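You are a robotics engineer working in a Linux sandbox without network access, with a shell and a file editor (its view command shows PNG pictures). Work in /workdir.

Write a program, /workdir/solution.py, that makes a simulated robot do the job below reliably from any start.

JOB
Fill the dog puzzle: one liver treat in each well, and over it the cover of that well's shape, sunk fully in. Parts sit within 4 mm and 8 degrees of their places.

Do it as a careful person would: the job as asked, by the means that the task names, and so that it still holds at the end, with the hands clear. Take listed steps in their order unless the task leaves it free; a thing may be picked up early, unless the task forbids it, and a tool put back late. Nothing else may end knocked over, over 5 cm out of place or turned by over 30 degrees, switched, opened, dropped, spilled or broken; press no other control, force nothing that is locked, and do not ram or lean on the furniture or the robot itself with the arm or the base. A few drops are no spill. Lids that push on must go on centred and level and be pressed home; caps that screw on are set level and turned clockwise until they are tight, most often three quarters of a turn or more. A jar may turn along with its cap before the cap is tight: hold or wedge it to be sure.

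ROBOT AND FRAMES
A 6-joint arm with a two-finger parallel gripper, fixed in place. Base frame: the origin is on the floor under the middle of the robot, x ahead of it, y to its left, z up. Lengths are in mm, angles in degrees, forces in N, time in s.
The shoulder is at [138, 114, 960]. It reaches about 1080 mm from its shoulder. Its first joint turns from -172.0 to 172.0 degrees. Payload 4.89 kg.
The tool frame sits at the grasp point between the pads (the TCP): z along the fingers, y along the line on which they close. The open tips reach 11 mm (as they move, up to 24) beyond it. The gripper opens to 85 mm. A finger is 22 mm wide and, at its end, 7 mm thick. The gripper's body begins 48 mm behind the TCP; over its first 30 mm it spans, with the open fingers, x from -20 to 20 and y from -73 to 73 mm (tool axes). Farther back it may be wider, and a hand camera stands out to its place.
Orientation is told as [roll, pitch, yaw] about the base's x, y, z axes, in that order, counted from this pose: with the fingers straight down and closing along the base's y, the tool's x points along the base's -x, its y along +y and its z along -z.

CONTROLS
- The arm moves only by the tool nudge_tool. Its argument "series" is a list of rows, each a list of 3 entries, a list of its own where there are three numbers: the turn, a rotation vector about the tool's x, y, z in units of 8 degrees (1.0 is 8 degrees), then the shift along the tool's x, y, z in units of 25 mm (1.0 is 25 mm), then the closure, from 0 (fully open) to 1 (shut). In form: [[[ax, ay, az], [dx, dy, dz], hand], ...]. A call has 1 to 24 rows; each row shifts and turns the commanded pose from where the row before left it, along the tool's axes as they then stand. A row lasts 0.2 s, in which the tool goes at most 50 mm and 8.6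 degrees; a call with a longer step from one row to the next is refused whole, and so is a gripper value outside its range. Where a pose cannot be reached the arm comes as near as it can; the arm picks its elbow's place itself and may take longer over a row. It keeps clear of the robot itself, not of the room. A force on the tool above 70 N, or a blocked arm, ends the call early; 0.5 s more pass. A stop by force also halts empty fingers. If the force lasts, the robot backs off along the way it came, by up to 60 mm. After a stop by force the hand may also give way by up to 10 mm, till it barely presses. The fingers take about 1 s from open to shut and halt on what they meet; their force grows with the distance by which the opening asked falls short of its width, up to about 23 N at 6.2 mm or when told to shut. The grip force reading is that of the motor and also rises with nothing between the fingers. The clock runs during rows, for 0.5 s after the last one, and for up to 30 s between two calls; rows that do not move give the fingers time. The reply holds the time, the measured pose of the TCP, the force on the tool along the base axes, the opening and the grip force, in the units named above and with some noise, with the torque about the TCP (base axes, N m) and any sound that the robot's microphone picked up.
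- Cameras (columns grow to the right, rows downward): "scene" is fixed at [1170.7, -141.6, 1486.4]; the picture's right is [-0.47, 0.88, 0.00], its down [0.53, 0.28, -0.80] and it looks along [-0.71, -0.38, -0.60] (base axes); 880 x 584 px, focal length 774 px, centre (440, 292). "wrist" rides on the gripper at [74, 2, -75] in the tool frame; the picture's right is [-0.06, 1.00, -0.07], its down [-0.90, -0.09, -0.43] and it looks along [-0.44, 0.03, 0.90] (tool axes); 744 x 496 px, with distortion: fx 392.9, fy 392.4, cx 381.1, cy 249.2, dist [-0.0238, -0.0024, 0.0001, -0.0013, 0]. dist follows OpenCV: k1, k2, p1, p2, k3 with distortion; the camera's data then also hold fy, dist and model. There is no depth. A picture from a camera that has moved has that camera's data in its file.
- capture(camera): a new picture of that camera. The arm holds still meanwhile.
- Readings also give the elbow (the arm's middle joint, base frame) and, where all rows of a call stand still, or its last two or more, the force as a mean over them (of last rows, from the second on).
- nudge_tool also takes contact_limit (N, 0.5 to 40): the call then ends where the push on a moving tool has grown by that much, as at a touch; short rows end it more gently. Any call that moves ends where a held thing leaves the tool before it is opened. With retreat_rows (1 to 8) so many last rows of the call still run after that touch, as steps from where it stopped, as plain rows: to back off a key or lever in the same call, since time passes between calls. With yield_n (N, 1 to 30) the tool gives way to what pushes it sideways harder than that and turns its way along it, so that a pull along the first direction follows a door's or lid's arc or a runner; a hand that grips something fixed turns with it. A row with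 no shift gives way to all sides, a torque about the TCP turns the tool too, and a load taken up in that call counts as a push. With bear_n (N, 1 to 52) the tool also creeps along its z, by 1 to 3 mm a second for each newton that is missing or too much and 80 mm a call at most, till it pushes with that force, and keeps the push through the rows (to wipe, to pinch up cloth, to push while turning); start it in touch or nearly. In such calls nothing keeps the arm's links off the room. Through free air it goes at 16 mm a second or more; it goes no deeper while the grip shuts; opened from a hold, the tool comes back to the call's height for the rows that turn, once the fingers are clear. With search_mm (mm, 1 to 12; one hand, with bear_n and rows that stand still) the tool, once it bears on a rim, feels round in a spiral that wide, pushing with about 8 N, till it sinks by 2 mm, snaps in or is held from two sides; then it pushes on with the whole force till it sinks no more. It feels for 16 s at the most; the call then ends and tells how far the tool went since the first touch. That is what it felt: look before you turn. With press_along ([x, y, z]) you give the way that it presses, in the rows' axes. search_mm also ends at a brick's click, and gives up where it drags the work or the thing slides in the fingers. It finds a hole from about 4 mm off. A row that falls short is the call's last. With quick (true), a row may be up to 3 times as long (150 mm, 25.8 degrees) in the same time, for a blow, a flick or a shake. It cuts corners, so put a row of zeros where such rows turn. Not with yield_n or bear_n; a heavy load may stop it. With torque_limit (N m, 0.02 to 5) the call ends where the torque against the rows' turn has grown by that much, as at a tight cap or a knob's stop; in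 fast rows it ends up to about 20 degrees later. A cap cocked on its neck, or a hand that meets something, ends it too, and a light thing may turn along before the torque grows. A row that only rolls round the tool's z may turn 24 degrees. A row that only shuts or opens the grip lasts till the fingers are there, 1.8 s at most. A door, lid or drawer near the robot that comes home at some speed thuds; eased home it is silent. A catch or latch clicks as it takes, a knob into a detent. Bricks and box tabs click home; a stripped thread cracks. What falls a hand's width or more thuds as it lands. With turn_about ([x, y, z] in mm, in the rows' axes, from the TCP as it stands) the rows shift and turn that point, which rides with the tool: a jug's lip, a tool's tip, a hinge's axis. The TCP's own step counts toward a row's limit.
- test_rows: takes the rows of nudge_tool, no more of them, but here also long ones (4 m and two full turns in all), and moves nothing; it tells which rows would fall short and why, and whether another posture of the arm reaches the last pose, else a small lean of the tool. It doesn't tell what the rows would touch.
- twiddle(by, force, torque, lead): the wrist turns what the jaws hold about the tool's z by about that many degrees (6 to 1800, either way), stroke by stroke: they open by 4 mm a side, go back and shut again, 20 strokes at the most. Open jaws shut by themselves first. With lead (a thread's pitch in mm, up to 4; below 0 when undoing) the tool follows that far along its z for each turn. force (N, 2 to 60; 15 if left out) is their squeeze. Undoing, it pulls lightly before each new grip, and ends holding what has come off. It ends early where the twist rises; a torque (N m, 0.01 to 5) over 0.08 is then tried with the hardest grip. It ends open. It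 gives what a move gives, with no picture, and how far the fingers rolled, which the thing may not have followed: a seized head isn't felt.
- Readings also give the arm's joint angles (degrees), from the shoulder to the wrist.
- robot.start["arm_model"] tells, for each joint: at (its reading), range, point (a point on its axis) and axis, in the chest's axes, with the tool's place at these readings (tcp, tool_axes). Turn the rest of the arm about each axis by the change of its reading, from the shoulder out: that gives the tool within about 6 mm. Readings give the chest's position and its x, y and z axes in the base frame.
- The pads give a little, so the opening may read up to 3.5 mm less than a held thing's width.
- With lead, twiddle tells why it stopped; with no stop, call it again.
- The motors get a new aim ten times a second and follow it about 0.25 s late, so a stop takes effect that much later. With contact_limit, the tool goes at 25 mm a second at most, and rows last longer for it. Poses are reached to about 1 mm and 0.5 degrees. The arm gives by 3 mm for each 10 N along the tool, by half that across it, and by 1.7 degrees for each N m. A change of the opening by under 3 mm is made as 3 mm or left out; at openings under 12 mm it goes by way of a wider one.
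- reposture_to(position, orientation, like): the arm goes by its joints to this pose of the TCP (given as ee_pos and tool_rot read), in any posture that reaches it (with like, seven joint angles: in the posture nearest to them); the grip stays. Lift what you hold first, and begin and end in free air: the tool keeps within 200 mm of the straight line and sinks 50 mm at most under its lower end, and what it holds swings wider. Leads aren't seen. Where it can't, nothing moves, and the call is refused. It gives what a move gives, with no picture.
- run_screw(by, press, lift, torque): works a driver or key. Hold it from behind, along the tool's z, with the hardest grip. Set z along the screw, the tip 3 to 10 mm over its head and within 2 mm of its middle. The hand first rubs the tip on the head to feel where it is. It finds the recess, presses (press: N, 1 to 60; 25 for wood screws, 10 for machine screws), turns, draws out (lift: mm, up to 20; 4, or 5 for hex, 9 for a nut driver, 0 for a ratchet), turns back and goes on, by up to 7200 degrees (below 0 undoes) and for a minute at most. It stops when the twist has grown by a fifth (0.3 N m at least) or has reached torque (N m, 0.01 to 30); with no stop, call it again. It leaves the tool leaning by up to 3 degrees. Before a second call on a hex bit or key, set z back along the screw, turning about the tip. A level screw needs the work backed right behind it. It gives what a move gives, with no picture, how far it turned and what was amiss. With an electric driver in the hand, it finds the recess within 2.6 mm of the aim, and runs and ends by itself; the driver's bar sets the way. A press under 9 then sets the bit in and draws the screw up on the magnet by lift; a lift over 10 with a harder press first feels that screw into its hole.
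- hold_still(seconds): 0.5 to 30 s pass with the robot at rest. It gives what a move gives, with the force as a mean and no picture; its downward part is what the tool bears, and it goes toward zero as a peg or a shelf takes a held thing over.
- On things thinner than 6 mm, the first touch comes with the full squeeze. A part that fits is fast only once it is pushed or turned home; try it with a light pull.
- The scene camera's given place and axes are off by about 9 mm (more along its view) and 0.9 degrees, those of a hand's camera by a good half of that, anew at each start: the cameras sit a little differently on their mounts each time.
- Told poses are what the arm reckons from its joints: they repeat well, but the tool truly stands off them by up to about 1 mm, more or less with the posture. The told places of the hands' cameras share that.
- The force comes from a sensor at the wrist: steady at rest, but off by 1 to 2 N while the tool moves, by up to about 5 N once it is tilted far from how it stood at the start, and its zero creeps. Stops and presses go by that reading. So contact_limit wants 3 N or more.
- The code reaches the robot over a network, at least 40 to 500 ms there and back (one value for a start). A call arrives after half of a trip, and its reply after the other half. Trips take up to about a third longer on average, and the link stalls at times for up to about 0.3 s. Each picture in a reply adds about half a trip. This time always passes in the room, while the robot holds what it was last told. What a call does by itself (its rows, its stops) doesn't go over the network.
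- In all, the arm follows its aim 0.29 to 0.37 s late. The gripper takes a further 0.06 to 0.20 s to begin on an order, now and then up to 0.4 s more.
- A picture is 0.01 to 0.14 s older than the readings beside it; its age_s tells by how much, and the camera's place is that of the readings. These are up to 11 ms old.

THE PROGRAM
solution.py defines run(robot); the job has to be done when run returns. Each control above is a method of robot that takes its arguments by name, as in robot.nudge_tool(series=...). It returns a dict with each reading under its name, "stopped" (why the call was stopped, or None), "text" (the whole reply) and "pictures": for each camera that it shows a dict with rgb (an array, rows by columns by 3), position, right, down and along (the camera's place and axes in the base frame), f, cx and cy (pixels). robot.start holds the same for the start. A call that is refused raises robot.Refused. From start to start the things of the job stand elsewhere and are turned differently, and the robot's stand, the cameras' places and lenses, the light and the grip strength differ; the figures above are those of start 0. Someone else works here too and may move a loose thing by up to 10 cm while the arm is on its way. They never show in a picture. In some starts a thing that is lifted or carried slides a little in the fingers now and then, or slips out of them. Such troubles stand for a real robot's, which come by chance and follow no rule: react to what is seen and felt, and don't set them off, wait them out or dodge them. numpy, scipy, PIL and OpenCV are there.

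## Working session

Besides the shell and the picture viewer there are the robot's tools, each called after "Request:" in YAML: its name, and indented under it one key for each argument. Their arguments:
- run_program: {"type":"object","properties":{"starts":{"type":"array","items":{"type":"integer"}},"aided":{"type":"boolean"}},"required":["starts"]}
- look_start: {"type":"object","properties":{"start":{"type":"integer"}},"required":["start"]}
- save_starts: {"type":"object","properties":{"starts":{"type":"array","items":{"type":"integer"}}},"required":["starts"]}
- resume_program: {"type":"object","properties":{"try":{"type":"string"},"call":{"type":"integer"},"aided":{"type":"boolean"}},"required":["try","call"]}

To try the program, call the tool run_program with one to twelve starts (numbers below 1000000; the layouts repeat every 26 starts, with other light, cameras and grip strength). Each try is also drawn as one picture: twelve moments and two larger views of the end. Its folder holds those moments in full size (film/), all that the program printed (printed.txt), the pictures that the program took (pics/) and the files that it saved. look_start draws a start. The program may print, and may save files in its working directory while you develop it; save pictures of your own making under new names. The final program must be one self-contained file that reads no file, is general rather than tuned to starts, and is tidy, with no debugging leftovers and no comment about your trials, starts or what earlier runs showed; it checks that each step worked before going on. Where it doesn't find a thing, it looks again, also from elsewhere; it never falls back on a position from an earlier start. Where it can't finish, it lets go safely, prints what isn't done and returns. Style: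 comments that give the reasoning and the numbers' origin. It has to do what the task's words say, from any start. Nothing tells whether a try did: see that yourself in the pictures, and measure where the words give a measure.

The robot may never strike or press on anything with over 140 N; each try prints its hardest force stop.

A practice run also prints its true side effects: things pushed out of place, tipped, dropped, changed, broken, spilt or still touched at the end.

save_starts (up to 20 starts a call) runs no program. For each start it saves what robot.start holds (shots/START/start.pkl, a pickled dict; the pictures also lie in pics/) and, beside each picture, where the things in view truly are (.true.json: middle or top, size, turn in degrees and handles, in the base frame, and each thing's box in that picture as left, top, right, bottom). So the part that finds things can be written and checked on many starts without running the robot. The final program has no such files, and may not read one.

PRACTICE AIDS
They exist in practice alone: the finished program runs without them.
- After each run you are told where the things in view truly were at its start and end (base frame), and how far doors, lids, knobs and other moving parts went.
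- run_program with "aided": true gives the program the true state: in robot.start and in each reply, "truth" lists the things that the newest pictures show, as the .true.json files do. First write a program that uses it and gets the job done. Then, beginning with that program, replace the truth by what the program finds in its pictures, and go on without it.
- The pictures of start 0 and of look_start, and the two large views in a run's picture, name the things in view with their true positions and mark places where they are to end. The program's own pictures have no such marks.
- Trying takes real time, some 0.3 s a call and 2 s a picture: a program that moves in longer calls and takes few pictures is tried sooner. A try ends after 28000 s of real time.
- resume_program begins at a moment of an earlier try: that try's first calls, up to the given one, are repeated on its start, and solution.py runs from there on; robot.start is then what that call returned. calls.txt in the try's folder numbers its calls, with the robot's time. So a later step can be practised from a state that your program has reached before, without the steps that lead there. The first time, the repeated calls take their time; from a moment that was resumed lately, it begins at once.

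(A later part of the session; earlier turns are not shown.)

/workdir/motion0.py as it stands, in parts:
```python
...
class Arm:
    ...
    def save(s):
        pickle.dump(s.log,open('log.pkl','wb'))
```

```bash
cd /workdir && python3 -c "
import pickle,json,os,numpy as np
S=sorted(map(int,os.listdir('shots')),key=lambda s:(s%26,s))
for s in S:
    d=pickle.load(open(f'shots/{s}/start.pkl','rb'))
    t=json.load(open(f'shots/{s}/pics/000_scene.true.json'))['things']
    r=lambda x:int(np.hypot(x['centre'][0]-60,x['centre'][1]))
    sc=d['pictures']['scene']; aim=sc['position']+sc['along']*(790-sc['position'][2])/sc['along'][2]
    print(s,s%26,t[0]['centre'],t[0]['size'][0],t[0]['yaw'],r(t[0]),'T',max(r(x) for x in t if 'liver' in x['name']),'C',[(x['name'][:3],r(x),x['tilt']) for x in t if 'cover' in x['name'] and r(x)>900],'aim',(aim-t[0]['centre']).round()[:2], d['arm_model']['point'][0],len([x for x in t if 'liver' in x['name'] or 'cover' in x['name']]))
"

```

```text
0 0 [459.0, -620.0, 791.0] 257.0 -176.0 737 T 878 C [('squ', 967, 26)] aim [-108.   43.] [60.0, 0.0, 0.0] 12
26 0 [459.0, -620.0, 791.0] 257.0 -176.0 737 T 878 C [('squ', 967, 26)] aim [-66. -22.] [60.0, 0.0, 0.0] 12
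52 0 [459.0, -620.0, 791.0] 257.0 -176.0 737 T 878 C [('squ', 967, 26)] aim [  26. -101.] [60.0, 0.0, 0.0] 12
1 1 [665.0, -590.0, 789.0] 240.0 -171.0 845 T 907 C [('hea', 962, 0), ('rou', 1065, 0)] aim [-183.  -23.] [60.0, 0.0, 0.0] 12
27 1 [665.0, -589.0, 789.0] 240.0 -171.0 844 T 906 C [('hea', 962, 0), ('rou', 1065, 0)] aim [32. 24.] [60.0, 0.0, 0.0] 12
53 1 [665.0, -589.0, 789.0] 240.0 -171.0 844 T 906 C [('hea', 962, 0), ('rou', 1065, 0)] aim [ 155. -184.] [60.0, 0.0, 0.0] 12
79 1 [665.0, -589.0, 789.0] 240.0 -171.0 844 T 906 C [('hea', 962, 0), ('rou', 1065, 0)] aim [-238.  -77.] [60.0, 0.0, 0.0] 12
2 2 [564.0, -558.0, 782.0] 225.0 -179.0 751 T 888 C [('squ', 978, 0)] aim [-68. -23.] [60.0, 0.0, 0.0] 12
28 2 [564.0, -558.0, 782.0] 225.0 -179.0 751 T 888 C [('squ', 978, 0)] aim [-78. -25.] [60.0, 0.0, 0.0] 12
3 3 [594.0, -575.0, 788.0] 241.0 -160.0 784 T 871 C [('rou', 973, 0)] aim [-113.  -33.] [60.0, 0.0, 0.0] 12
29 3 [594.0, -575.0, 788.0] 241.0 -160.0 784 T 871 C [('rou', 973, 0)] aim [-136.   -4.] [60.0, 0.0, 0.0] 12
4 4 [401.0, -790.0, 790.0] 256.0 176.0 860 T 976 C [('squ', 924, 0), ('rou', 1031, 0)] aim [-154.   23.] [60.0, 0.0, 0.0] 12
30 4 [401.0, -790.0, 790.0] 256.0 176.0 860 T 976 C [('squ', 925, 0), ('rou', 1031, 0)] aim [-111.   23.] [60.0, 0.0, 0.0] 12
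56 4 [401.0, -790.0, 790.0] 256.0 176.0 860 T 976 C [('squ', 925, 0), ('rou', 1031, 0)] aim [-122.   27.] [60.0, 0.0, 0.0] 12
5 5 [328.0, -823.0, 786.0] 225.0 167.0 865 T 799 C [('squ', 1049, 0), ('rou', 935, 0)] aim [-146.   24.] [60.0, 0.0, 0.0] 12
31 5 [328.0, -823.0, 786.0] 225.0 167.0 865 T 799 C [('squ', 1049, 0), ('rou', 935, 0)] aim [-193.   19.] [60.0, 0.0, 0.0] 12
57 5 [328.0, -823.0, 786.0] 225.0 167.0 865 T 799 C [('squ', 1049, 0), ('rou', 934, 0)] aim [-318.   35.] [60.0, 0.0, 0.0] 12
83 5 [328.0, -823.0, 786.0] 225.0 167.0 865 T 799 C [('squ', 1049, 0), ('rou', 935, 0)] aim [-75.  14.] [60.0, 0.0, 0.0] 12
6 6 [537.0, -650.0, 785.0] 258.0 -162.0 806 T 763 C [('hea', 926, 0), ('squ', 1000, 17)] aim [-101.   -2.] [60.0, 0.0, 0.0] 12
32 6 [537.0, -650.0, 785.0] 258.0 -162.0 806 T 763 C [('hea', 926, 0), ('squ', 1000, 17)] aim [-104.  -19.] [60.0, 0.0, 0.0] 12
7 7 [565.0, -552.0, 788.0] 233.0 -174.0 748 T 904 C [('squ', 974, 0)] aim [-112.  -11.] [60.0, 0.0, 0.0] 12
33 7 [565.0, -552.0, 788.0] 233.0 -174.0 748 T 904 C [('squ', 974, 0)] aim [-181.  -58.] [60.0, 0.0, 0.0] 12
8 8 [455.0, -706.0, 791.0] 250.0 168.0 808 T 791 C [('hea', 950, 0), ('squ', 960, 0)] aim [-92. -14.] [60.0, 0.0, 0.0] 12
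34 8 [455.0, -706.0, 791.0] 250.0 168.0 808 T 791 C [('hea', 950, 0), ('squ', 960, 0)] aim [-98.   6.] [60.0, 0.0, 0.0] 12
9 9 [602.0, -616.0, 796.0] 226.0 174.0 820 T 1017 C [('hea', 985, 0), ('rou', 1054, 0)] aim [ 206. -136.] [60.0, 0.0, 0.0] 12
35 9 [602.0, -616.0, 796.0] 226.0 174.0 820 T 1017 C [('hea', 985, 0), ('rou', 1054, 0)] aim [-18. -53.] [60.0, 0.0, 0.0] 12
61 9 [602.0, -616.0, 796.0] 226.0 174.0 820 T 1017 C [('hea', 985, 0), ('rou', 1054, 0)] aim [ -37. -109.] [60.0, 0.0, 0.0] 12
10 10 [589.0, -512.0, 779.0] 229.0 177.0 736 T 854 C [('squ', 983, 22)] aim [-104.  -52.] [60.0, 0.0, 0.0] 12
36 10 [589.0, -512.0, 779.0] 229.0 177.0 736 T 854 C [('squ', 983, 22)] aim [-93. -21.] [60.0, 0.0, 0.0] 12
11 11 [447.0, -610.0, 790.0] 224.0 163.0 722 T 954 C [] aim [-92. -11.] [60.0, 0.0, 0.0] 12
37 11 [447.0, -610.0, 790.0] 224.0 163.0 722 T 954 C [] aim [-99.  -9.] [60.0, 0.0, 0.0] 12
12 12 [465.0, -685.0, 796.0] 230.0 173.0 795 T 869 C [('hea', 959, 0), ('squ', 1017, 0)] aim [-113.   22.] [60.0, 0.0, 0.0] 12
38 12 [465.0, -685.0, 796.0] 230.0 173.0 795 T 870 C [('hea', 958, 0), ('squ', 1017, 0)] aim [-334.  -78.] [60.0, 0.0, 0.0] 12
```

```bash
mkdir -p /workdir/dev && cd /workdir/dev && cat > geo0.py <<'EOF'
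import pickle,cv2,numpy as np,sys
sys.path.insert(0,'/workdir')
from motion0 import *
L=pickle.load(open('/workdir/runs/003_start0/log.pkl','rb'))
def proj(pic,P,corr=np.zeros(6)):
    Rc=np.column_stack([pic['right'],pic['down'],pic['along']]); c=pic['position']+Rc@corr[:3]; Rc=Rc@Rot.from_rotvec(np.radians(corr[3:])).as_matrix()
    X=(P-c)@Rc; x=X[...,0]/X[...,2]; y=X[...,1]/X[...,2]; k1,k2,p1,p2,k3=pic['dist']; r=x*x+y*y
    g=1+k1*r+k2*r*r
    return np.stack([pic['f']*(x*g+2*p1*x*y+p2*(r+2*x*x))+pic['cx'],pic['fy']*(y*g+p1*(r+2*y*y)+2*p2*x*y)+pic['cy']],-1)
def rect(pic,c,yaw,s,z,xs,ys,corr=np.zeros(6)):
    X,Y=np.meshgrid(xs,ys); P=np.stack([X,Y,X*0+z],-1)*s@Rot.from_euler('z',yaw,degrees=True).as_matrix().T+c
    uv=proj(pic,P,corr).astype(np.float32)
    return cv2.remap(pic['rgb'],uv[...,0],uv[...,1],cv2.INTER_CUBIC)
if __name__=='__main__':
    k=5
    im=rect(L[2]['pictures']['wrist'],np.array([459,-620,809.]),-176,257/240,0,np.arange(-130,130,1/k),-np.arange(-90,90,1/k))[...,::-1].copy()
    im=np.clip(im*1.4,0,255).astype(np.uint8)
    for x in range(-120,121,20): cv2.line(im,((x+130)*k,0),((x+130)*k,10000),(255,255,0),1) ; cv2.putText(im,str(x),((x+130)*k,12),0,.45,(255,255,255))
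    for y in range(-80,81,20): cv2.line(im,(0,(90-y)*k),(10000,(90-y)*k),(255,255,0),1); cv2.putText(im,str(y),(0,(90-y)*k),0,.45,(255,255,255))
    cv2.imwrite('/workdir/pics/r.png',im)
EOF
python3 geo0.py; python3 -c "import shapely" ; python3 -c "import matplotlib"; pip list 2>/dev/null | head -40
```

```text
Traceback (most recent call last):
  File "<string>", line 1, in <module>
    import shapely
ModuleNotFoundError: No module named 'shapely'
Traceback (most recent call last):
  File "<string>", line 1, in <module>
    import matplotlib
ModuleNotFoundError: No module named 'matplotlib'
```

View /workdir/pics/r.png

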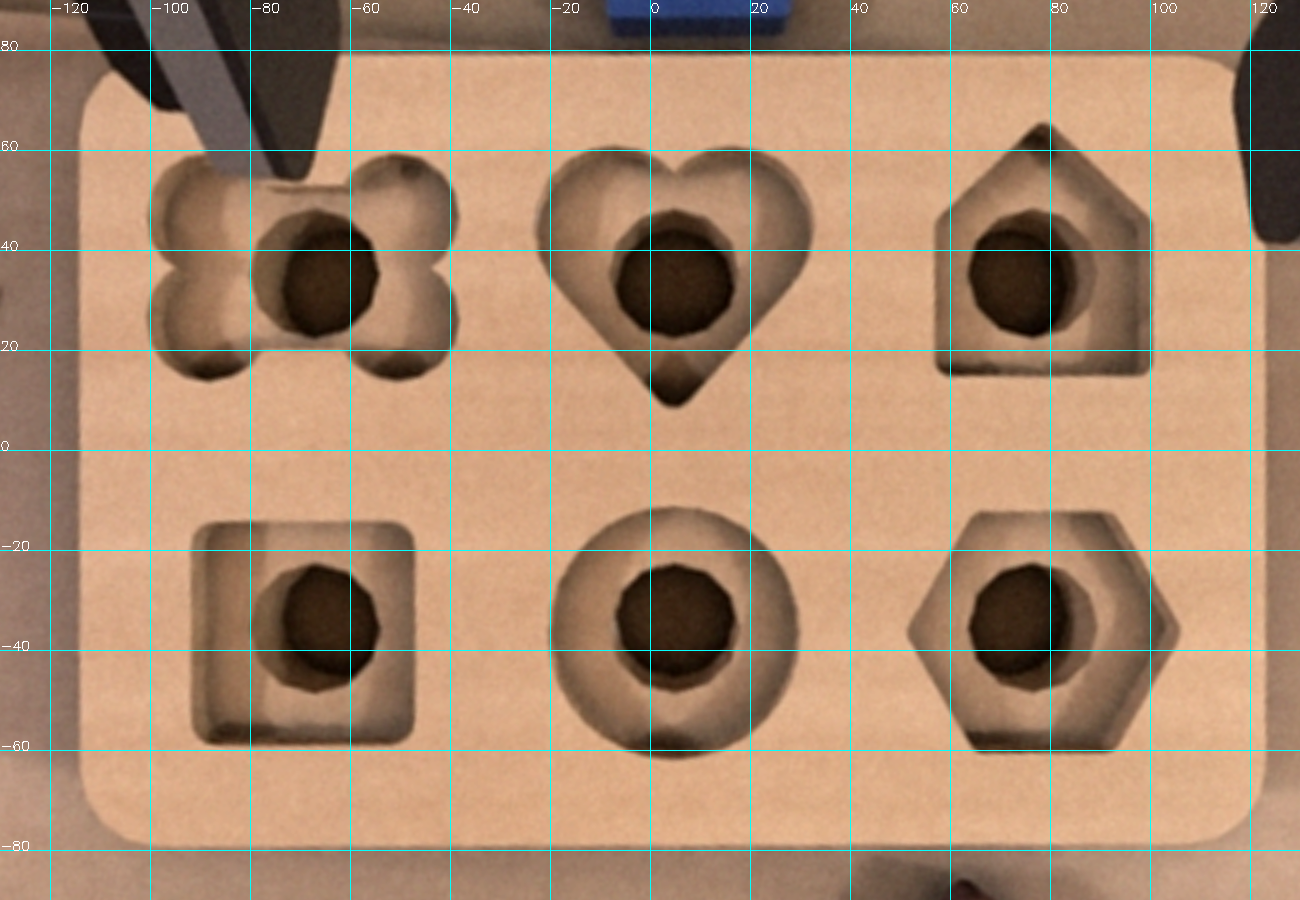

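```bash
cd /workdir/dev && cat > geo1.py <<'EOF'
from geo0 import *
from scipy.optimize import least_squares
from scipy.ndimage import map_coordinates
def poly(x,y,V):
    V=np.array(V,float); d=np.full(np.shape(x),np.inf); ins=np.ones(np.shape(x),bool)
    for a,b in zip(V,np.roll(V,-1,0)):
        e=b-a; px,py=x-a[0],y-a[1]; t=np.clip((px*e[0]+py*e[1])/(e@e),0,1)
        d=np.minimum(d,np.hypot(px-t*e[0],py-t*e[1])); ins&=e[0]*py-e[1]*px>0
    return np.where(ins,-d,d)
def box(x,y,a,b,r):
    qx,qy=abs(x)-a+r,abs(y)-b+r
    return np.hypot(np.maximum(qx,0),np.maximum(qy,0))+np.minimum(np.maximum(qx,qy),0)-r
def cone(x,y,a,ra,b,rb):
    e=np.subtract(b,a); h=np.hypot(*e); e=e/h; u=(x-a[0])*e[0]+(y-a[1])*e[1]; v=abs((x-a[0])*e[1]-(y-a[1])*e[0]); k=(ra-rb)/h
    t=np.clip(u-v*k/np.sqrt(1-k*k),0,h); return np.hypot(u-t,v)-(ra-k*t)
def ngon(x,y,n,R,r,ph=0):
    a=np.radians(np.arange(n)*360/n+ph); return poly(x,y,np.c_[np.cos(a),np.sin(a)]*R)-r
SH={'bone':(lambda x,y,p:np.minimum(np.hypot(abs(x)-p[0],abs(y)-p[1])-p[2],box(x,y,p[0],p[3],0)),[19,10.5,12.5,16]),
'heart':(lambda x,y,p:cone(abs(x),y,(p[0],p[1]),p[2],(0,p[3]),p[4]),[12,9,16,-25,2.5]),
'house':(lambda x,y,p:poly(x,y,[(-p[0],p[1]),(p[0],p[1]),(p[0],p[2]),(0,p[3]),(-p[0],p[2])])-p[4],[20,-19,9.5,28,2]),
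'square':(lambda x,y,p:box(x,y,p[0],p[0],p[1]),[22.6,4.5]),
'round':(lambda x,y,p:np.hypot(x,y)-p[0],[25.4]),
'hexagon':(lambda x,y,p:ngon(x,y,6,p[0],p[1]),[25.6,2]),
'pit':(lambda x,y,p:ngon(x,y,12,p[0],0),[13.5]),
'out':(lambda x,y,p:box(x,y,p[0],p[1],p[2]),[120,80,15])}
CELL={'bone':(-1,1),'heart':(0,1),'house':(1,1),'square':(-1,-1),'round':(0,-1),'hexagon':(1,-1)}
def outline(f,p,ext=40,step=1.5):
    g=np.arange(-ext,ext,.25); X,Y=np.meshgrid(g,g)
    c=max(cv2.findContours((f(X,Y,p)<0).astype(np.uint8),0,1)[0],key=len)[:,0]; P=g[c][::int(step/.25)]
    for _ in range(3):
        e=1e-3; d=f(*P.T,p); n=np.c_[f(P[:,0]+e,P[:,1],p)-d,f(P[:,0],P[:,1]+e,p)-d]; n/=np.linalg.norm(n,axis=1)[:,None]+1e-12; P=P-n*d[:,None]
    return P,n
def rays(pic,uv,corr):
    K=np.array([[pic['f'],0,pic['cx']],[0,pic['fy'],pic['cy']],[0,0,1]])
    xy=cv2.undistortPoints(uv.reshape(-1,1,2).astype(float),K,pic['dist'])[:,0]
    Rc=np.column_stack([pic['right'],pic['down'],pic['along']]); c=pic['position']+Rc@corr[:3]; Rc=Rc@Rot.from_rotvec(np.radians(corr[3:])).as_matrix()
    return c,np.c_[xy,np.ones(len(xy))]@Rc.T
def edges(g,uv,nn,w,th):
    t=np.arange(-w,w+.01,.5); tt=np.c_[-nn[:,1],nn[:,0]]
    pr=0
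    for o in(-1,0,1):
        S=uv[:,None]+nn[:,None]*t[None,:,None]+o*tt[:,None]; pr=pr+map_coordinates(g,[S[...,1],S[...,0]],order=1,mode='nearest')/3
    G=pr[:,2:]-pr[:,:-2]; k=G[:,1:-1].argmax(1)+1; i=np.arange(len(k)); a,b,c=G[i,k-1],G[i,k],G[i,k+1]
    off=t[k+1]+.5*np.clip(.5*(a-c)/(a-2*b+c-1e-9),-1,1)
    ok=(b>th)&(b>=a)&(b>=c)&(uv>8).all(1)&(uv[:,0]<735)&(uv[:,1]<488)&(pr[:,-1]>55)
    return (uv+nn*off[:,None])[ok]
if __name__=='__main__':
  pics=[l['pictures']['wrist'] for l in L[:17]]
  G=[cv2.GaussianBlur(p['rgb'].astype(np.float32).mean(2),(0,0),.7) for p in pics]
  names=list(SH); idx=np.cumsum([0]+[len(SH[n][1]) for n in names])+14
  x=np.r_[459,-620,809,-176,257/240,np.zeros(6),75,36,-11,np.concatenate([SH[n][1] for n in names])]
  x[5]=-5
  def parts(x):
    for n,(i,j) in CELL.items():
        yield n,np.array([i*x[11],j*x[12],0])
        yield 'pit',np.array([i*x[11],j*x[12],x[13]])
    yield 'out',np.zeros(3)
  par=lambda x,n:x[idx[names.index(n)]:idx[names.index(n)+1]]
  for it,w in enumerate([12,10,8,5,4,3,2.5,2.5]):
    R=Rot.from_euler('z',x[3],degrees=True).as_matrix(); obs=[]
    for n,o in parts(x):
        P,N=outline(SH[n][0],par(x,n),130 if n=='out' else 40,4 if n=='out' else 1.5); ob=[]
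        W=lambda Q:(np.c_[Q,0*Q[:,0]]+o)*x[4]@R.T+x[:3]
        for p,g in zip(pics,G):
            uv=proj(p,W(P),x[5:11]); tt=proj(p,W(P+.1*np.c_[-N[:,1],N[:,0]]),x[5:11])-uv; tt/=np.linalg.norm(tt,axis=1)[:,None]+1e-12; nn=np.c_[-tt[:,1],tt[:,0]]
            ob.append(edges(g,uv,nn,w,2.5))
        obs.append(ob)
    def res(y,split=False):
        z=x.copy(); z[:len(y)]=y; R=Rot.from_euler('z',z[3],degrees=True).as_matrix(); out=[];per=[[] for _ in pics]
        for (n,o),ob in zip(parts(z),obs):
            Q=[];K=[]
            for k,(p,uv) in enumerate(zip(pics,ob)):
                if len(uv)==0: continue
                c,d=rays(p,uv,z[5:11]); c=(c-z[:3])@R/z[4]-o; d=d@R; Q.append(c+d*(-c[2]/d[:,2:])); K+= [k]*len(uv)
            Q=np.vstack(Q); r=SH[n][0](Q[:,0],Q[:,1],par(z,n)); out.append(r)
            if split:
                for k,v in zip(K,r): per[k].append(v)
        if split: return per
        return np.concatenate(out+[[100*(par(z,'out')[0]-120)]])
    m=11 if it<5 else len(x)
    s=least_squares(res,x[:m],loss='cauchy',f_scale=w*.1,max_nfev=12,x_scale='jac'); x[:m]=s.x
    print(w,np.round(x[:14],3),np.median(abs(s.fun)),len(s.fun))
  for n in names: print(n,np.round(par(x,n),2))
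  print([round(float(np.median(np.abs(v))),2) for v in res(x,True)])
  np.save('x0.npy',x)
EOF
time python3 geo1.py
```

```text
12 [ 4.58008e+02 -6.19701e+02  8.08522e+02 -1.76481e+02  1.08000e+00
  1.81200e+00 -7.82000e-01 -2.92800e+00 -2.80000e-02  2.27000e-01
  4.90000e-01  7.50000e+01  3.60000e+01 -1.10000e+01] 0.9564504893825179 10080
10 [ 4.57851e+02 -6.19661e+02  8.08323e+02 -1.76544e+02  1.07800e+00
  4.94900e+00 -1.27700e+00 -1.96800e+00 -9.80000e-02 -2.31000e-01
  4.99000e-01  7.50000e+01  3.60000e+01 -1.10000e+01] 0.5887865908557535 14638
8 [ 4.57882e+02 -6.19629e+02  8.08228e+02 -1.76535e+02  1.07800e+00
  4.99300e+00 -1.27100e+00 -1.96300e+00 -9.70000e-02 -2.39000e-01
  5.05000e-01  7.50000e+01  3.60000e+01 -1.10000e+01] 0.5660417985109714 14592
5 [ 4.57918e+02 -6.19538e+02  8.08178e+02 -1.76466e+02  1.07900e+00
  5.04200e+00 -1.17300e+00 -2.26500e+00 -8.20000e-02 -2.45000e-01
  4.87000e-01  7.50000e+01  3.60000e+01 -1.10000e+01] 0.5097076810152199 14163
4 [ 4.57926e+02 -6.19465e+02  8.08089e+02 -1.76399e+02  1.07900e+00
  5.01300e+00 -1.07400e+00 -2.35900e+00 -6.10000e-02 -2.38000e-01
  4.79000e-01  7.50000e+01  3.60000e+01 -1.10000e+01] 0.46705633603441177 13625
3 [ 4.57833e+02 -6.20002e+02  8.07617e+02 -1.76430e+02  1.08600e+00
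  4.78800e+00 -1.38300e+00 -2.17300e+00 -1.18000e-01 -2.00000e-01
  4.98000e-01  7.40480e+01  3.65250e+01 -7.69100e+00] 0.09766084523491621 12364
2.5 [ 4.57834e+02 -6.20012e+02  8.07621e+02 -1.76436e+02  1.26100e+00
  4.78000e+00 -1.42300e+00 -2.15600e+00 -1.26000e-01 -1.99000e-01
  5.01000e-01  6.37630e+01  3.14610e+01 -6.61900e+00] 0.08130259420529527 14277
2.5 [ 4.57832e+02 -6.20011e+02  8.07623e+02 -1.76436e+02  1.26700e+00
  4.78100e+00 -1.42800e+00 -2.15900e+00 -1.27000e-01 -2.00000e-01
  5.01000e-01  6.34760e+01  3.13190e+01 -6.58800e+00] 0.08050871149407657 12324
bone [16.07  8.86 10.55 14.11]
heart [ 10.08   6.66  14.03 -19.85   4.09]
house [ 15.61 -15.61   6.69  21.45   3.12]
square [19.17  4.71]
round [21.61]
hexagon [19.73  3.67]
pit [11.49]
out [120.    69.65  40.83]
[0.09, 0.15, 0.07, 0.08, 0.07, 0.05, 0.08, 0.08, 0.08, 0.11, 0.08, 0.07, 0.07, 0.1, 0.06, 0.08, 0.11]
real	0m25.188s
user	0m32.930s
sys	0m0.464s
```

```bash
cd /workdir/dev && sed -i "s/100\*(par(z,'out')\[0\]-120)/(z[4]-257\/240)/; s/z=x.copy(); z\[:len(y)\]=y;/z=x.copy(); z[:len(y)]=y; z[4]=257\/240;/; s/75,36,-11,/75,37,-8,/; s/\[12,10,8,5,4,3,2.5,2.5\]/[12,10,8,5,4,3,2.5,2.5,2,2]/" geo1.py && sed -i 's/^import pickle,cv2,numpy as np,sys/&\nnp.set_printoptions(suppress=True,linewidth=200)/' geo0.py && python3 geo1.py | tail -11
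```

```text
12 [    457.909    -619.827     807.781    -176.533 8465573.777       3.221      -1.275      -1.99       -0.104       0.017       0.549      75.         37.         -8.   ] 0.4759299164439952 9907
10 [    453.798    -610.921     799.425    -177.145 8465573.777       7.77        3.936      40.022       2.666      -0.651       0.04       75.         37.         -8.   ] 57.089169615277974 157
8 [    454.598    -611.118     805.302    -179.509 8465573.777       6.21        3.454     174.358       2.773      -0.818      -1.823      75.         37.         -8.   ] 51.823235567756726 162Traceback (most recent call last):
  File "/workdir/dev/geo1.py", line 81, in <module>
    s=least_squares(res,x[:m],loss='cauchy',f_scale=w*.1,max_nfev=12,x_scale='jac'); x[:m]=s.x
    return func(*args, **kwargs)
    vector_fun = VectorFunction(
        fun_wrapped,
    ...<6 lines>...
        workers=workers
    )
    self._update_fun()
    ~~~~~~~~~~~~~~~~^^
    self.f = self.fun_wrapped(xp_copy(self.x))
             ~~~~~~~~~~~~~~~~^^^^^^^^^^^^^^^^^
    return np.atleast_1d(self.fun(x))
                         ~~~~~~~~^^^
    return self.f(x, *self.args, **self.kwargs)
           ~~~~~~^^^^^^^^^^^^^^^^^^^^^^^^^^^^^^
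  File "/workdir/dev/geo1.py", line 75, in res
    Q=np.vstack(Q); r=SH[n][0](Q[:,0],Q[:,1],par(z,n)); out.append(r)
    return _nx.concatenate(arrs, 0, dtype=dtype, casting=casting)
           ~~~~~~~~~~~~~~~^^^^^^^^^^^^^^^^^^^^^^^^^^^^^^^^^^^^^^^
ValueError: need at least one array to concatenate
```

```bash
cd /workdir/dev && sed -i "s/\[\[(z\[4\]-257\/240)\]\]/[[100*(y[4]-257\/240)]]/" geo1.py && export OMP_NUM_THREADS=1 && python3 geo1.py 2>&1| tail -11
```

```text
    return np.atleast_1d(self.fun(x))
                         ~~~~~~~~^^^
    return self.f(x, *self.args, **self.kwargs)
           ~~~~~~^^^^^^^^^^^^^^^^^^^^^^^^^^^^^^
  File "/workdir/dev/geo1.py", line 75, in res
    Q=np.vstack(Q); r=SH[n][0](Q[:,0],Q[:,1],par(z,n)); out.append(r)
    return _nx.concatenate(arrs, 0, dtype=dtype, casting=casting)
           ~~~~~~~~~~~~~~~^^^^^^^^^^^^^^^^^^^^^^^^^^^^^^^^^^^^^^^
ValueError: need at least one array to concatenate
```

```bash
cd /workdir/dev && grep -n "257/240" geo1.py | cut -c1-150; python3 - <<'EOF'
import re
s=open('geo1.py').read()
s=re.sub(r"return np.concatenate\(out\+.*","return np.concatenate(out)",s)
s=s.replace("s=least_squares(res,x[:m],loss='cauchy',f_scale=w*.1,max_nfev=12,x_scale='jac'); x[:m]=s.x",
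"""for _ in range(4):
        r=res(x[:m]); J=np.array([(res(x[:m]+1e-3*e)-r)/1e-3 for e in np.eye(m)]).T; wt=1/(1+(r/(w*.1))**2)
        x[:m]-=np.linalg.solve(J.T@(J*wt[:,None])+1e-2*np.eye(m),J.T@(r*wt))""").replace("np.median(abs(s.fun)),len(s.fun)","np.median(abs(r)),len(r)")
open('geo1.py','w').write(s)
EOF
export OMP_NUM_THREADS=1 && python3 geo1.py 2>&1| tail -12
```

```text
51:  x=np.r_[459,-620,809,-176,257/240,np.zeros(6),75,37,-8,np.concatenate([SH[n][1] for n in names])]
69:        z=x.copy(); z[:len(y)]=y; z[4]=257/240; R=Rot.from_euler('z',z[3],degrees=True).as_matrix(); out=[];per=[[] for _ in pics]
79:        return np.concatenate(out+[[100*(y[4]-257/240)]])
2.5 [ 457.833 -620.012  807.631 -176.437    1.071    4.78    -1.425   -2.169   -0.127   -0.199    0.502   75.088   37.049   -7.796] 0.09347915533646245 14494
2 [ 457.833 -620.01   807.637 -176.438    1.071    4.777   -1.428   -2.179   -0.128   -0.199    0.503   75.09    37.049   -7.794] 0.09291938286578016 14459
2 [ 457.833 -620.01   807.637 -176.438    1.071    4.778   -1.428   -2.18    -0.128   -0.199    0.503   75.09    37.049   -7.794] 0.09280859282397103 14465
bone [19.01 10.48 12.48 16.69]
heart [ 11.93   7.87  16.61 -23.53   4.8 ]
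house [ 18.47 -18.46   7.91  25.38   3.69]
square [22.68  5.58]
round [25.57]
hexagon [23.28  4.4 ]
pit [13.59]
out [121.98  82.36  17.16]
[0.11, 0.18, 0.08, 0.09, 0.08, 0.07, 0.1, 0.09, 0.09, 0.13, 0.09, 0.09, 0.08, 0.11, 0.06, 0.09, 0.12]
```

```bash
mkdir -p /workdir/src && cd /workdir/src && cat > 00_head.py <<'EOF'
"""Fill the dog puzzle: a liver treat in each well, then the matching cover over it."""
import cv2
import numpy as np
from scipy.spatial.transform import Rotation

UP = np.array([0.0, 0.0, 1.0])


def turn(vector):
    """Rotation matrix of a rotation vector in degrees."""
    return Rotation.from_rotvec(vector, degrees=True).as_matrix()


def turn_of(matrix):
    """Rotation vector, in degrees, of a rotation matrix."""
    return Rotation.from_matrix(matrix).as_rotvec(degrees=True)


def unit(v):
    return v / (np.linalg.norm(v, axis=-1, keepdims=True) + 1e-12)


def angle(a, b):
    return np.degrees(np.arccos(np.clip(np.sum(unit(a) * unit(b), axis=-1), -1, 1)))


def pose(position=(0, 0, 0), rotation=np.eye(3)):
    """A pose as a 4 x 4 matrix."""
    T = np.eye(4)
    T[:3, :3], T[:3, 3] = rotation, position
    return T


def yawed(degrees):
    return pose(rotation=turn(UP * degrees))


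def shifted(T, by):
    return pose(by) @ T


def inverse(T):
    return pose(-T[:3, :3].T @ T[:3, 3], T[:3, :3].T)


def apply(T, points):
    return points @ T[:3, :3].T + T[:3, 3]


def gap(A, B):
    """Distance and angle between two poses."""
    return (np.linalg.norm(A[:3, 3] - B[:3, 3]),
            np.linalg.norm(turn_of(A[:3, :3].T @ B[:3, :3])))

EOF
cat > kin_tmp.py <<'EOF'

class Kinematics:
    def __init__(self, start):
        model = start["arm_model"]
        point, axis = np.array(model["point"]), np.array(model["axis"])
        side = axis[1]
        self.base = point[0] + start["chest position"]
        self.upper = np.linalg.norm(np.cross(point[3] - point[1], side))
        self.fore = np.linalg.norm(np.cross(point[4] - point[3], side))
        self.offset = (point[5] - point[0]) @ side
        self.wrist = abs((point[6] - point[5]) @ axis[5])
        self.hand = (np.array(model["tcp"]) - point[5]) @ axis[6]
        self.limits = np.array(model["range"])[[0, 1, 3, 4, 5, 6]] + [3, -3]
        self.limits[2, 0] = 9
        self.limits[4] = 25, 155

    def joints(self, T):
        x, z = T[:3, 0], T[:3, 2]
        p = T[:3, 3] - self.hand * z - self.base
        r = np.hypot(p[0], p[1])
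        if r < 2 * self.offset:
            return None
        pan = np.arctan2(p[1], p[0]) - np.arcsin(self.offset / r)
        out = np.array([np.cos(pan), np.sin(pan), 0])
        side = np.array([-out[1], out[0], 0])
        pitch = np.arctan2(z @ out, -z[2])
        link = out * np.cos(pitch) + UP * np.sin(pitch)
        w = p - self.wrist * link
        a, h = w @ out, w[2]
        c = (a * a + h * h - self.upper ** 2 - self.fore ** 2) / (2 * self.upper * self.fore)
        if abs(c) > 1:
            return None
        elbow = np.arccos(c)
        lift = np.arctan2(a, h) - np.arctan2(self.fore * np.sin(elbow), self.upper + self.fore * c)
        roll = np.arctan2(link @ T[:3, 1], -link @ x)
        q = np.degrees([pan, lift, elbow, lift + elbow + pitch, np.arccos(z @ side), roll])
        return q if np.all((q >= self.limits[:, 0]) & (q <= self.limits[:, 1])) else None

    def tool(self, q):
        pan, lift, elbow, wrist, swing, roll = np.radians(q)
        out = np.array([np.cos(pan), np.sin(pan), 0])
        side = np.array([-out[1], out[0], 0])
        pitch = wrist - lift - elbow
        link = out * np.cos(pitch) + UP * np.sin(pitch)
        z = side * np.cos(swing) + (out * np.sin(pitch) - UP * np.cos(pitch)) * np.sin(swing)
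        x = -link * np.cos(roll) - np.cross(z, link) * np.sin(roll)
        p = (self.base + self.offset * side + self.wrist * link + self.hand * z
             + self.upper * (out * np.sin(lift) + UP * np.cos(lift))
             + self.fore * (out * np.sin(lift + elbow) + UP * np.cos(lift + elbow)))
        return pose(p, np.column_stack([x, np.cross(z, x), z]))


def told_pose(reading):
    rotation = Rotation.from_euler("xyz", reading["tool_rot"], degrees=True).as_matrix()
    return pose(reading["ee_pos"], rotation @ np.diag([-1.0, 1.0, -1.0]))

class Arm:
    def __init__(self, robot):
        self.robot = robot; self.kin = Kinematics(robot.start); self.reading = robot.start; self.closure = 0.; self.log=[]
    @property
    def pose(self): return told_pose(self.reading)
    @property
    def q(self): return np.array(self.reading["joint angles"])[[0, 1, 3, 4, 5, 6]]
    def follow(self, path, **kw):
        for i in range(0, len(path), 24):
            rows, last = [], self.pose
            for T in path[i:i + 24]:
                d = inverse(last) @ T
                rows.append([(turn_of(d[:3, :3]) / 8).tolist(), (d[:3, 3] / 25).tolist(), self.closure]); last = T
            self.reading = self.robot.nudge_tool(series=rows, **kw)
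            if self.reading["stopped"]: break
        print('go', path[-1][:3,3].round(), (self.pose[:3,3]-path[-1][:3,3]).round(1), turn_of(self.pose[:3,:3]@path[-1][:3,:3].T).round(1), self.q, self.reading['stopped'], self.reading['ft_force'])
    def travel(self, T):
        q0, q1 = self.q, self.kin.joints(T); T0=self.pose
        n = 1
        while True:
            path = [self.kin.tool(q0 + (q1 - q0) * k / n) for k in range(1, n)] + [T]
            g = np.array([gap(a, b) for a, b in zip([T0] + path, path)])
            if (g < [45, 7.8]).all(): break
            n += 1
        self.follow(path)
    def snap(self, tag, cam='wrist', **kw):
        r = dict(self.robot.capture(camera=cam)); r['tag'] = tag; r['last'] = {k: v for k, v in self.reading.items() if k != 'pictures'}; r.update(kw); self.log.append(r); return r
EOF
cd /workdir; cat src/00_head.py src/kin_tmp.py > solution.py; cat >> solution.py <<'EOF'
import pickle
def run(robot):
    a=Arm(robot); K=a.kin
    T=robot.start['truth']
    pz=[t for t in T if t['name']=='dog puzzle'][0]
    c=np.array(pz['centre']); c[2]=pz['foot_top_z'][1]
    w=robot.start['pictures']['wrist']
    M=inverse(a.pose)@pose(w['position'],np.column_stack([w['right'],w['down'],w['along']]))
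    def aim(tg,d,roll,lean,side=0):
        out=unit((tg-K.base)*[1,1,0]); az=np.degrees(np.arctan2(out[1],out[0]))
        R=turn(UP*az)@turn([side,-lean,0])@turn(UP*roll)@np.diag([-1.,1,-1])
        return pose(tg-R@(M[:3,3]+d*(M[:3,2]-.1*M[:3,1])),R)
    def view(tg,d,roll,lean,tag,side=0,**kw):
        for l in range(lean,60,3):
            P=aim(tg,d,roll,l,side); q=K.joints(P)
            if q is not None and q[2]>20 and P[2,3]>c[2]+60 and (P@M)[2,3]>c[2]+80:
                a.travel(P); return a.snap(tag,**kw)
        print('no view',tag,roll)
    out=unit((c-K.base)*[1,1,0]); sd=np.cross(UP,out)
    view(c,400,0,-15,'o')
    for roll,lean,side in((0,-20,0),(-80,0,-20),(-150,0,0),(0,10,0),(80,0,-15),(155,25,0)):
        view(c,260,roll,lean,'p',side)
    ax=turn(UP*pz['yaw'])[:,0]; ay=turn(UP*pz['yaw'])[:,1]
    for u,v in((190,-40),(0,-110),(-190,-40)):
        view(c+u*ax+v*ay-35*UP,440,0,-20,'s')
    seen=[]
    for t in T:
        if ('cover' in t['name'] or 'liver' in t['name']) and t['centre'] not in seen:
            q=np.array(t['centre']); seen.append(t['centre'])
            far=np.hypot(q[0]-60,q[1])>930
            view(q,200,-40 if not far else 90,0,'c',thing=t)
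            view(q,200,40 if not far else 150,0,'c',thing=t)
    a.snap('scene','scene')
    pickle.dump(a.log,open('log.pkl','wb'))
EOF
python3 -c "
import pickle,solution as S,numpy as np
for s in (0,1,4):
  d=pickle.load(open(f'shots/{s}/start.pkl','rb'));K=S.Kinematics(d);print(vars(K) if s==0 else '',K.joints(S.told_pose(d)).round(1),d['joint angles'])
d=pickle.load(open(f'shots/0/start.pkl','rb'));K=S.Kinematics(d)
for l in pickle.load(open('runs/003_start0/log.pkl','rb'))[:10]:
  r=l['last'];q=np.array(r['joint angles'])[[0,1,3,4,5,6]];j=K.joints(S.told_pose(r));print(None if j is None else (j-q).round(1),np.round(S.gap(K.tool(q),S.told_pose(r)),2))
"
```

```text
{'base': array([ 60. ,   0. , 960.1]), 'upper': np.float64(425.07421596776067), 'fore': np.float64(391.9769716549068), 'offset': np.float64(134.0307), 'wrist': np.float64(100.08917999999996), 'hand': np.float64(241.98054), 'limits': array([[-167.,  167.],
       [ -92.,  109.],
       [   9.,  161.],
       [ -63.,  270.],
       [  25.,  155.],
       [-172.,  172.]])} [-34.5  -0.8  93.5  92.7  90.  -34.4] [-34.5, -0.8, 0.0, 93.5, 92.7, 90.0, -34.5]
 [-47.6 -15.9 119.6 103.9  90.1 -47.5] [-47.5, -15.8, 0.0, 119.6, 103.8, 90.1, -47.5]
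 [-113.2   42.    48.3   90.3   90.  -113.2] [-113.1, 42.0, 0.0, 48.3, 90.2, 90.0, -113.1]
[-0.  0.  0. -0. -0. -0.] [0.74 0.08]
None [0.52 0.02]
[ 0.  -0.1  0.1  0.1  0.1 -0. ] [0.54 0.09]
[ 0.  -0.   0.2  0.1 -0.   0. ] [0.72 0.03]
[-0. -0.  0. -0.  0. -0.] [0.64 0.01]
[-0.   0.  -0.1 -0.1  0.  -0. ] [0.41 0.04]
[-0.  -0.  -0.1  0.   0.  -0. ] [0.84 0.09]
[ 0.   0.   0.   0.   0.  -0.1] [0.4  0.11]
[ 0.  -0.   0.1  0.1  0.  -0.1] [0.52 0.09]
[ 0.  -0.   0.1  0.1 -0.   0. ] [1.07 0.05]
```

Request:
run_program:
  starts: [1,2,3,4,5,6,7,8,9,10,11,12]
  aided: true

```text
start 1: the program ran to its end; ended at 110 s after 70 calls; force stops 0; side effects: none; picture: runs/005_start1/film.png
truly, at the start (base frame, mm): dog puzzle middle [665.0, -590.0, 789.0], turned -171.0 degrees; liver treat middle [836.0, -470.0, 781.0], turned 139.0 degrees; liver treat middle [578.0, -430.0, 769.0], turned -175.0 degrees; liver treat middle [647.0, -480.0, 781.0], turned -179.0 degrees; liver treat middle [402.0, -644.0, 781.0], turned 124.0 degrees; liver treat middle [554.0, -456.0, 781.0], turned 16.0 degrees; liver treat middle [697.0, -422.0, 769.0], turned -9.0 degrees; bone cover middle [401.0, -418.0, 776.0], turned -44.0 degrees; heart cover middle [922.0, -429.0, 776.0], turned 110.0 degrees; house cover middle [462.0, -739.0, 782.0], turned -179.0 degrees; square cover middle [432.0, -557.0, 788.0], turned 116.0 degrees; round cover middle [878.0, -683.0, 788.0], turned -88.0 degrees; hexagon cover middle [763.0, -393.0, 776.0], turned -56.0 degrees
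truly, at the end (base frame, mm): dog puzzle middle [665.0, -590.0, 789.0], turned -171.0 degrees; liver treat middle [836.0, -470.0, 781.0], turned 139.0 degrees; liver treat middle [578.0, -430.0, 769.0], turned -175.0 degrees; liver treat middle [647.0, -480.0, 781.0], turned -179.0 degrees; liver treat middle [402.0, -644.0, 781.0], turned 124.0 degrees; liver treat middle [554.0, -456.0, 781.0], turned 16.0 degrees; liver treat middle [697.0, -422.0, 769.0], turned -9.0 degrees; bone cover middle [401.0, -418.0, 776.0], turned -44.0 degrees; heart cover middle [922.0, -429.0, 776.0], turned 110.0 degrees; house cover middle [462.0, -739.0, 782.0], turned -179.0 degrees; square cover middle [432.0, -557.0, 788.0], turned 116.0 degrees; round cover middle [878.0, -683.0, 788.0], turned -88.0 degrees; hexagon cover middle [763.0, -393.0, 776.0], turned -56.0 degrees; treat board middle [647.0, -573.0, 767.0], turned -176.0 degrees; glass water bottle middle [1007.0, -702.0, 917.0], turned -126.0 degrees; wire bail middle [1007.0, -702.0, 1067.0], turned to 0.0 degrees (shut 0.0, open 115.0)
truly, parts that move: wire bail turns from 0 (shut) to 115 (open) degrees: 0 at the start, 0 to 0 on the way, 0 at the end
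1  87.3 120.5  90.3  28.9] None [0.8, 0.2, 0.4]
go [ 583. -422.  875.] [-0.   0.   0.3] [-0.1  0.1 -0.1] [-50.3  31.8  89.6 121.4  90.1 -50.5] None [0.1, -0.2, 0.8]
go [ 656. -484.  887.] [ 0.1  0.  -0.6] [ 0.3 -0.  -0.1] [-49.2  43.2  67.9 110.9  89.8  30.2] None [-0.1, 0.9, 1.5]
go [ 652. -472.  887.] [-0.3 -0.3  0.4] [ 0.1 -0.2  0.1] [-48.8  41.6  70.6 112.2  89.8 -49.6] None [-0.4, 0.1, 0.4]
go [ 409. -651.  887.] [ 0.5 -0.2  0.9] [ 0.1 -0.1 -0.1] [-72.3  39.1  74.9 114.   89.8  29.8] None [0.4, 0.1, 0.3]
go [ 410. -638.  887.] [-0.1 -0.6 -0.5] [-0.2  0.1 -0.1] [-71.9  37.9  77.3 115.3  90.1 -49.8] None [-0.2, 0.3, 1.0]
go [ 563. -460.  887.] [-0.5  0.9 -0.3] [-0.2 -0.1  0.3] [-53.8  31.9  87.4 119.6  90.   28.6] None [-0.3, 0.1, 0.5]
go [ 560. -448.  887.] [ 0.9 -0.2  0.5] [-0.1  0.1 -0.3] [-53.3  30.9  88.9 119.8  90.1 -50.3] None [-0.1, 0.3, 0.5]
go [ 706. -425.  875.] [-0.5  0.7 -0.3] [0.3 0.3 0.1] [-43.3  44.6  67.1 111.3  90.   30.1] None [0.1, 0.2, 0.5]
go [ 701. -413.  875.] [-0.5 -0.1 -0.8] [-0.1 -0.   0. ] [-42.9  43.   70.1 113.2  90.  -49.4] None [0.5, -0.2, 0.4]
go [ 409. -423.  882.] [ 0.5  0.3 -0.9] [-0.  -0.1  0.1] [-64.6  17.  111.2 128.3  89.9  26.1] None [0.2, 0.6, 0.7]
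go [ 408. -411.  882.] [-0.4 -0.1 -0.6] [ 0.2 -0.1 -0.2] [-64.3  15.8 112.9 128.6  89.8 -53.3] None [-0.3, 0.3, 1.7]
go [ 902. -413.  880.] [ 0.4  1.3 -0. ] [-0.4  0.2  0.1] [-34.5  69.9  20.5  99.4  89.1 -98. ] None [0.1, 0.2, 0.4]
go [ 897. -422.  880.] [ 0.5 -0.4  0.3] [ 0.2 -0.5  0.1] [ -35.4   69.6   21.2   99.9   88.2 -158.9] None [0.5, -0.1, 0.5]
go [ 469. -746.  888.] [ 0.2 -0.1 -0. ] [ 0.1 -0.2 -0. ] [-70.4  56.3  43.3  99.6  89.8  31.2] None [0.2, 0.4, 0.1]
go [ 470. -733.  888.] [ 0.1  0.3 -0.5] [-0.2 -0.   0.2] [-69.9  54.2  47.5 101.9  90.1 -48.6] None [0.1, 0.5, 0.0]
go [ 440. -563.  894.] [0.3 0.3 1. ] [-0.1  0.1 -0.3] [-67.3  31.2  87.1 118.4  90.1  29.3] None [0.1, 0.6, 0.6]
go [ 439. -551.  894.] [ 0.6 -0.4  0.5] [-0.1 -0.1  0.2] [-67.   30.1  89.1 119.3  90.  -50.8] None [0.2, 0.4, 0.4]
go [ 835. -640.  876.] [-0.2  0.1 -1.7] [ 0.3  0.2 -0. ] [-48.2  70.7  28.8 129.   85.8 -97.2] None [-0.7, -0.2, 0.3]
go [ 829. -647.  876.] [-0.1 -0.6  0.1] [-0.1 -0.   0.2] [ -48.9   70.4   29.4  129.6   85.4 -158.1] None [-0.3, 0.7, 0.2]
go [ 773. -395.  882.] [0.7 0.2 0.6] [ 0.   0.  -0.1] [-38.4  50.3  55.5 105.8  90.   30.9] None [0.8, 0.0, 0.6]
go [ 767. -384.  882.] [ 0.4 -0.3 -0.3] [ 0.1 -0.1 -0.2] [-38.2  48.7  58.6 107.3  89.8 -48.7] None [-0.2, 0.8, 0.7]

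start 2: the program ran to its end; ended at 121 s after 70 calls; force stops 0; side effects: none; picture: runs/005_start2/film.png
truly, at the start (base frame, mm): dog puzzle middle [564.0, -558.0, 782.0], turned -179.0 degrees; liver treat middle [632.0, -402.0, 774.0], turned 27.0 degrees; liver treat middle [775.0, -528.0, 774.0], turned -24.0 degrees; liver treat middle [445.0, -437.0, 774.0], turned -48.0 degrees; liver treat middle [502.0, -421.0, 774.0], turned 4.0 degrees; liver treat middle [551.0, -454.0, 774.0], turned 44.0 degrees; liver treat middle [586.0, -403.0, 774.0], turned -23.0 degrees; bone cover middle [269.0, -475.0, 774.0], turned 43.0 degrees; heart cover middle [817.0, -455.0, 768.0], turned -47.0 degrees; house cover middle [398.0, -691.0, 780.0], turned -151.0 degrees; square cover middle [841.0, -590.0, 768.0], turned -102.0 degrees; round cover middle [300.0, -612.0, 774.0], turned -39.0 degrees; hexagon cover middle [704.0, -316.0, 768.0], turned -26.0 degrees; treat board middle [556.0, -533.0, 760.0], turned -170.0 degrees; orange half middle [159.0, -652.0, 781.0], turned -27.0 degrees; orange half middle [123.0, -594.0, 781.0], turned -27.0 degrees
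truly, at the end (base frame, mm): dog puzzle middle [564.0, -558.0, 782.0], turned -179.0 degrees; liver treat middle [632.0, -402.0, 774.0], turned 27.0 degrees; liver treat middle [775.0, -528.0, 774.0], turned -24.0 degrees; liver treat middle [445.0, -437.0, 774.0], turned -48.0 degrees; liver treat middle [502.0, -421.0, 774.0], turned 4.0 degrees; liver treat middle [551.0, -454.0, 774.0], turned 44.0 degrees; liver treat middle [586.0, -403.0, 774.0], turned -23.0 degrees; bone cover middle [269.0, -475.0, 774.0], turned 43.0 degrees; heart cover middle [817.0, -455.0, 768.0], turned -47.0 degrees; house cover middle [398.0, -691.0, 780.0], turned -151.0 degrees; square cover middle [841.0, -590.0, 768.0], turned -102.0 degrees; round cover middle [300.0, -612.0, 774.0], turned -39.0 degrees; hexagon cover middle [704.0, -316.0, 768.0], turned -26.0 degrees; treat board middle [556.0, -533.0, 760.0], turned -170.0 degrees; glass water bottle middle [965.0, -536.0, 895.0], turned -94.0 degrees; wire bail middle [965.0, -536.0, 1031.0], turned to 0.0 degrees (shut 0.0, open 115.0)
truly, parts that move: wire bail turns from 0 (shut) to 115 (open) degrees: 0 at the start, 0 to 0 on the way, 0 at the end
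95.5  89.4  30.9] None [-0.6, -0.1, 0.1]
go [ 787. -519.  887.] [ 0.3  0.1 -0.6] [-0.3 -0.   0.1] [-44.1  63.2  31.2  97.5  89.8 -47.8] None [-0.3, -0.6, 0.2]
go [ 450. -454.  886.] [ 0.1  0.5 -0.1] [ 0.1 -0.1  0. ] [-62.3  22.4 102.5 124.9  89.9  26.4] None [0.3, 0.1, 0.0]
go [ 463. -435.  886.] [ 0.  -0.2  1. ] [-0.1  0.2  0.1] [-60.1  21.8 103.4 125.   90.2 -51.6] None [-0.5, -0.1, -0.1]
go [ 509. -438.  886.] [ 0.2 -0.   0.1] [-0.   0.1 -0.3] [-56.6  25.8  97.4 123.1  90.1  27.3] None [-0.1, 0.3, 0.4]
go [ 520. -417.  886.] [ 0.   0.7 -0.8] [0.  0.  0.2] [-54.6  25.   98.7 123.7  90.  -51.2] None [-0.3, 0.4, 0.0]
go [ 558. -471.  886.] [-0.2 -0.9  0.3] [ 0.3 -0.1 -0. ] [-54.8  32.7  86.1 118.6  89.8  28. ] None [-0.6, 0.1, 0.2]
go [ 569. -450.  886.] [-0.   0.   0.5] [-0.1 -0.1  0.1] [-52.9  31.8  87.7 119.6  90.  -50.1] None [0.0, 0.1, -0.1]
go [ 595. -419.  886.] [ 0.4  0.6 -0. ] [-0.1 -0.  -0.2] [-49.4  31.8  87.7 119.6  90.   28.3] None [0.1, 0.0, -0.2]
go [ 603. -397.  886.] [-0.7  0.1  0.2] [-0.1 -0.  -0. ] [-47.7  31.1  88.9 120.   90.  -50.1] None [-0.1, -0.2, -0.3]
go [ 269. -493.  886.] [ 0.5 -1.2  0.6] [-0.2 -0.  -0.2] [-81.5  15.1 113.1 128.4  90.   24.9] None [-0.1, 0.3, 0.3]
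go [ 287. -478.  886.] [ 0.6  0.1 -0. ] [ 0.1 -0.2  0.6] [-79.3  14.3 114.  128.3  89.8 -53.7] None [-0.7, -0.3, 0.1]
go [ 822. -467.  881.] [-0.4 -2.3 -2.9] [-0.1  0.3 -0.5] [-40.3  64.1  30.4  97.3  89.8  31.2] None [-0.7, 0.2, -0.4]
go [ 834. -447.  880.] [-0.4 -0.1  0.5] [0.  0.  0.1] [-38.7  67.1  23.3  90.4  90.  -47.8] None [-0.4, -0.2, 0.0]
go [ 399. -709.  892.] [ 1.4 -0.3 -1.5] [-0.1  0.1  0. ] [-74.2  45.6  62.9 108.5  90.1  29.7] None [0.0, 0.2, 0.2]
go [ 416. -694.  892.] [-0.5  0.1  0.3] [ 0.3 -0.  -0.2] [-72.8  44.6  64.4 108.7  89.9 -48.7] None [-0.3, -0.3, -0.2]
go [ 829. -559.  877.] [0.6 1.1 0.2] [-0.   0.   0.3] [-44.5  70.4  21.1 103.4  88.4 -97.5] None [-1.2, 0.1, -0.8]
go [ 811. -562.  874.] [-0.4 -0.8  0.6] [ 0.1 -0.3 -0.1] [ -45.6   66.3   29.7  108.    88.  -158.1] None [-0.3, -0.2, -0.5]
go [ 299. -630.  886.] [0.5 0.9 0.1] [-0.2 -0.3 -0.1] [-80.7  31.1  88.9 120.2  89.8  28. ] None [-0.1, 0.1, 0.1]
go [ 318. -616.  886.] [-1.  -0.7 -0.3] [ 0.2  0.1 -0.2] [-78.9  30.7  89.5 120.   90.1 -50.2] None [-0.1, -0.2, 0.3]
go [ 716. -330.  880.] [ 0.2  1.2 -0.8] [0.1 0.1 0. ] [-37.1  39.   76.4 115.3  90.1  29. ] None [0.1, 0.5, 0.3]
go [ 720. -307.  880.] [-0.5  0.   0.3] [ 0.  -0.1  0. ] [-35.6  38.1  78.  116.1  90.  -49.5] None [-0.4, 0.2, 0.3]

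start 3: the program ran to its end; ended at 141 s after 69 calls; force stops 0; side effects: none; picture: runs/005_start3/film.png
truly, at the start (base frame, mm): dog puzzle middle [594.0, -575.0, 788.0], turned -160.0 degrees; liver treat middle [796.0, -467.0, 779.0], turned 153.0 degrees; liver treat middle [525.0, -416.0, 767.0], turned 71.0 degrees; liver treat middle [484.0, -485.0, 779.0], turned -164.0 degrees; liver treat middle [560.0, -462.0, 779.0], turned -111.0 degrees; liver treat middle [613.0, -397.0, 767.0], turned 129.0 degrees; liver treat middle [418.0, -434.0, 767.0], turned -6.0 degrees; bone cover middle [288.0, -494.0, 782.0], turned -99.0 degrees; heart cover middle [715.0, -331.0, 774.0], turned -88.0 degrees; house cover middle [381.0, -669.0, 786.0], turned -112.0 degrees; square cover middle [384.0, -561.0, 786.0], turned -55.0 degrees; round cover middle [824.0, -604.0, 786.0], turned 122.0 degrees; hexagon cover middle [758.0, -425.0, 786.0], turned -79.0 degrees; orange half middle [223.0, -664.0, 785.0], turned -67.0 degrees; orange half middle [163.0, -689.0, 785.0], turned -67.0 degrees; fruit plate middle [200.0, -694.0, 769.0], turned -67.0 degrees
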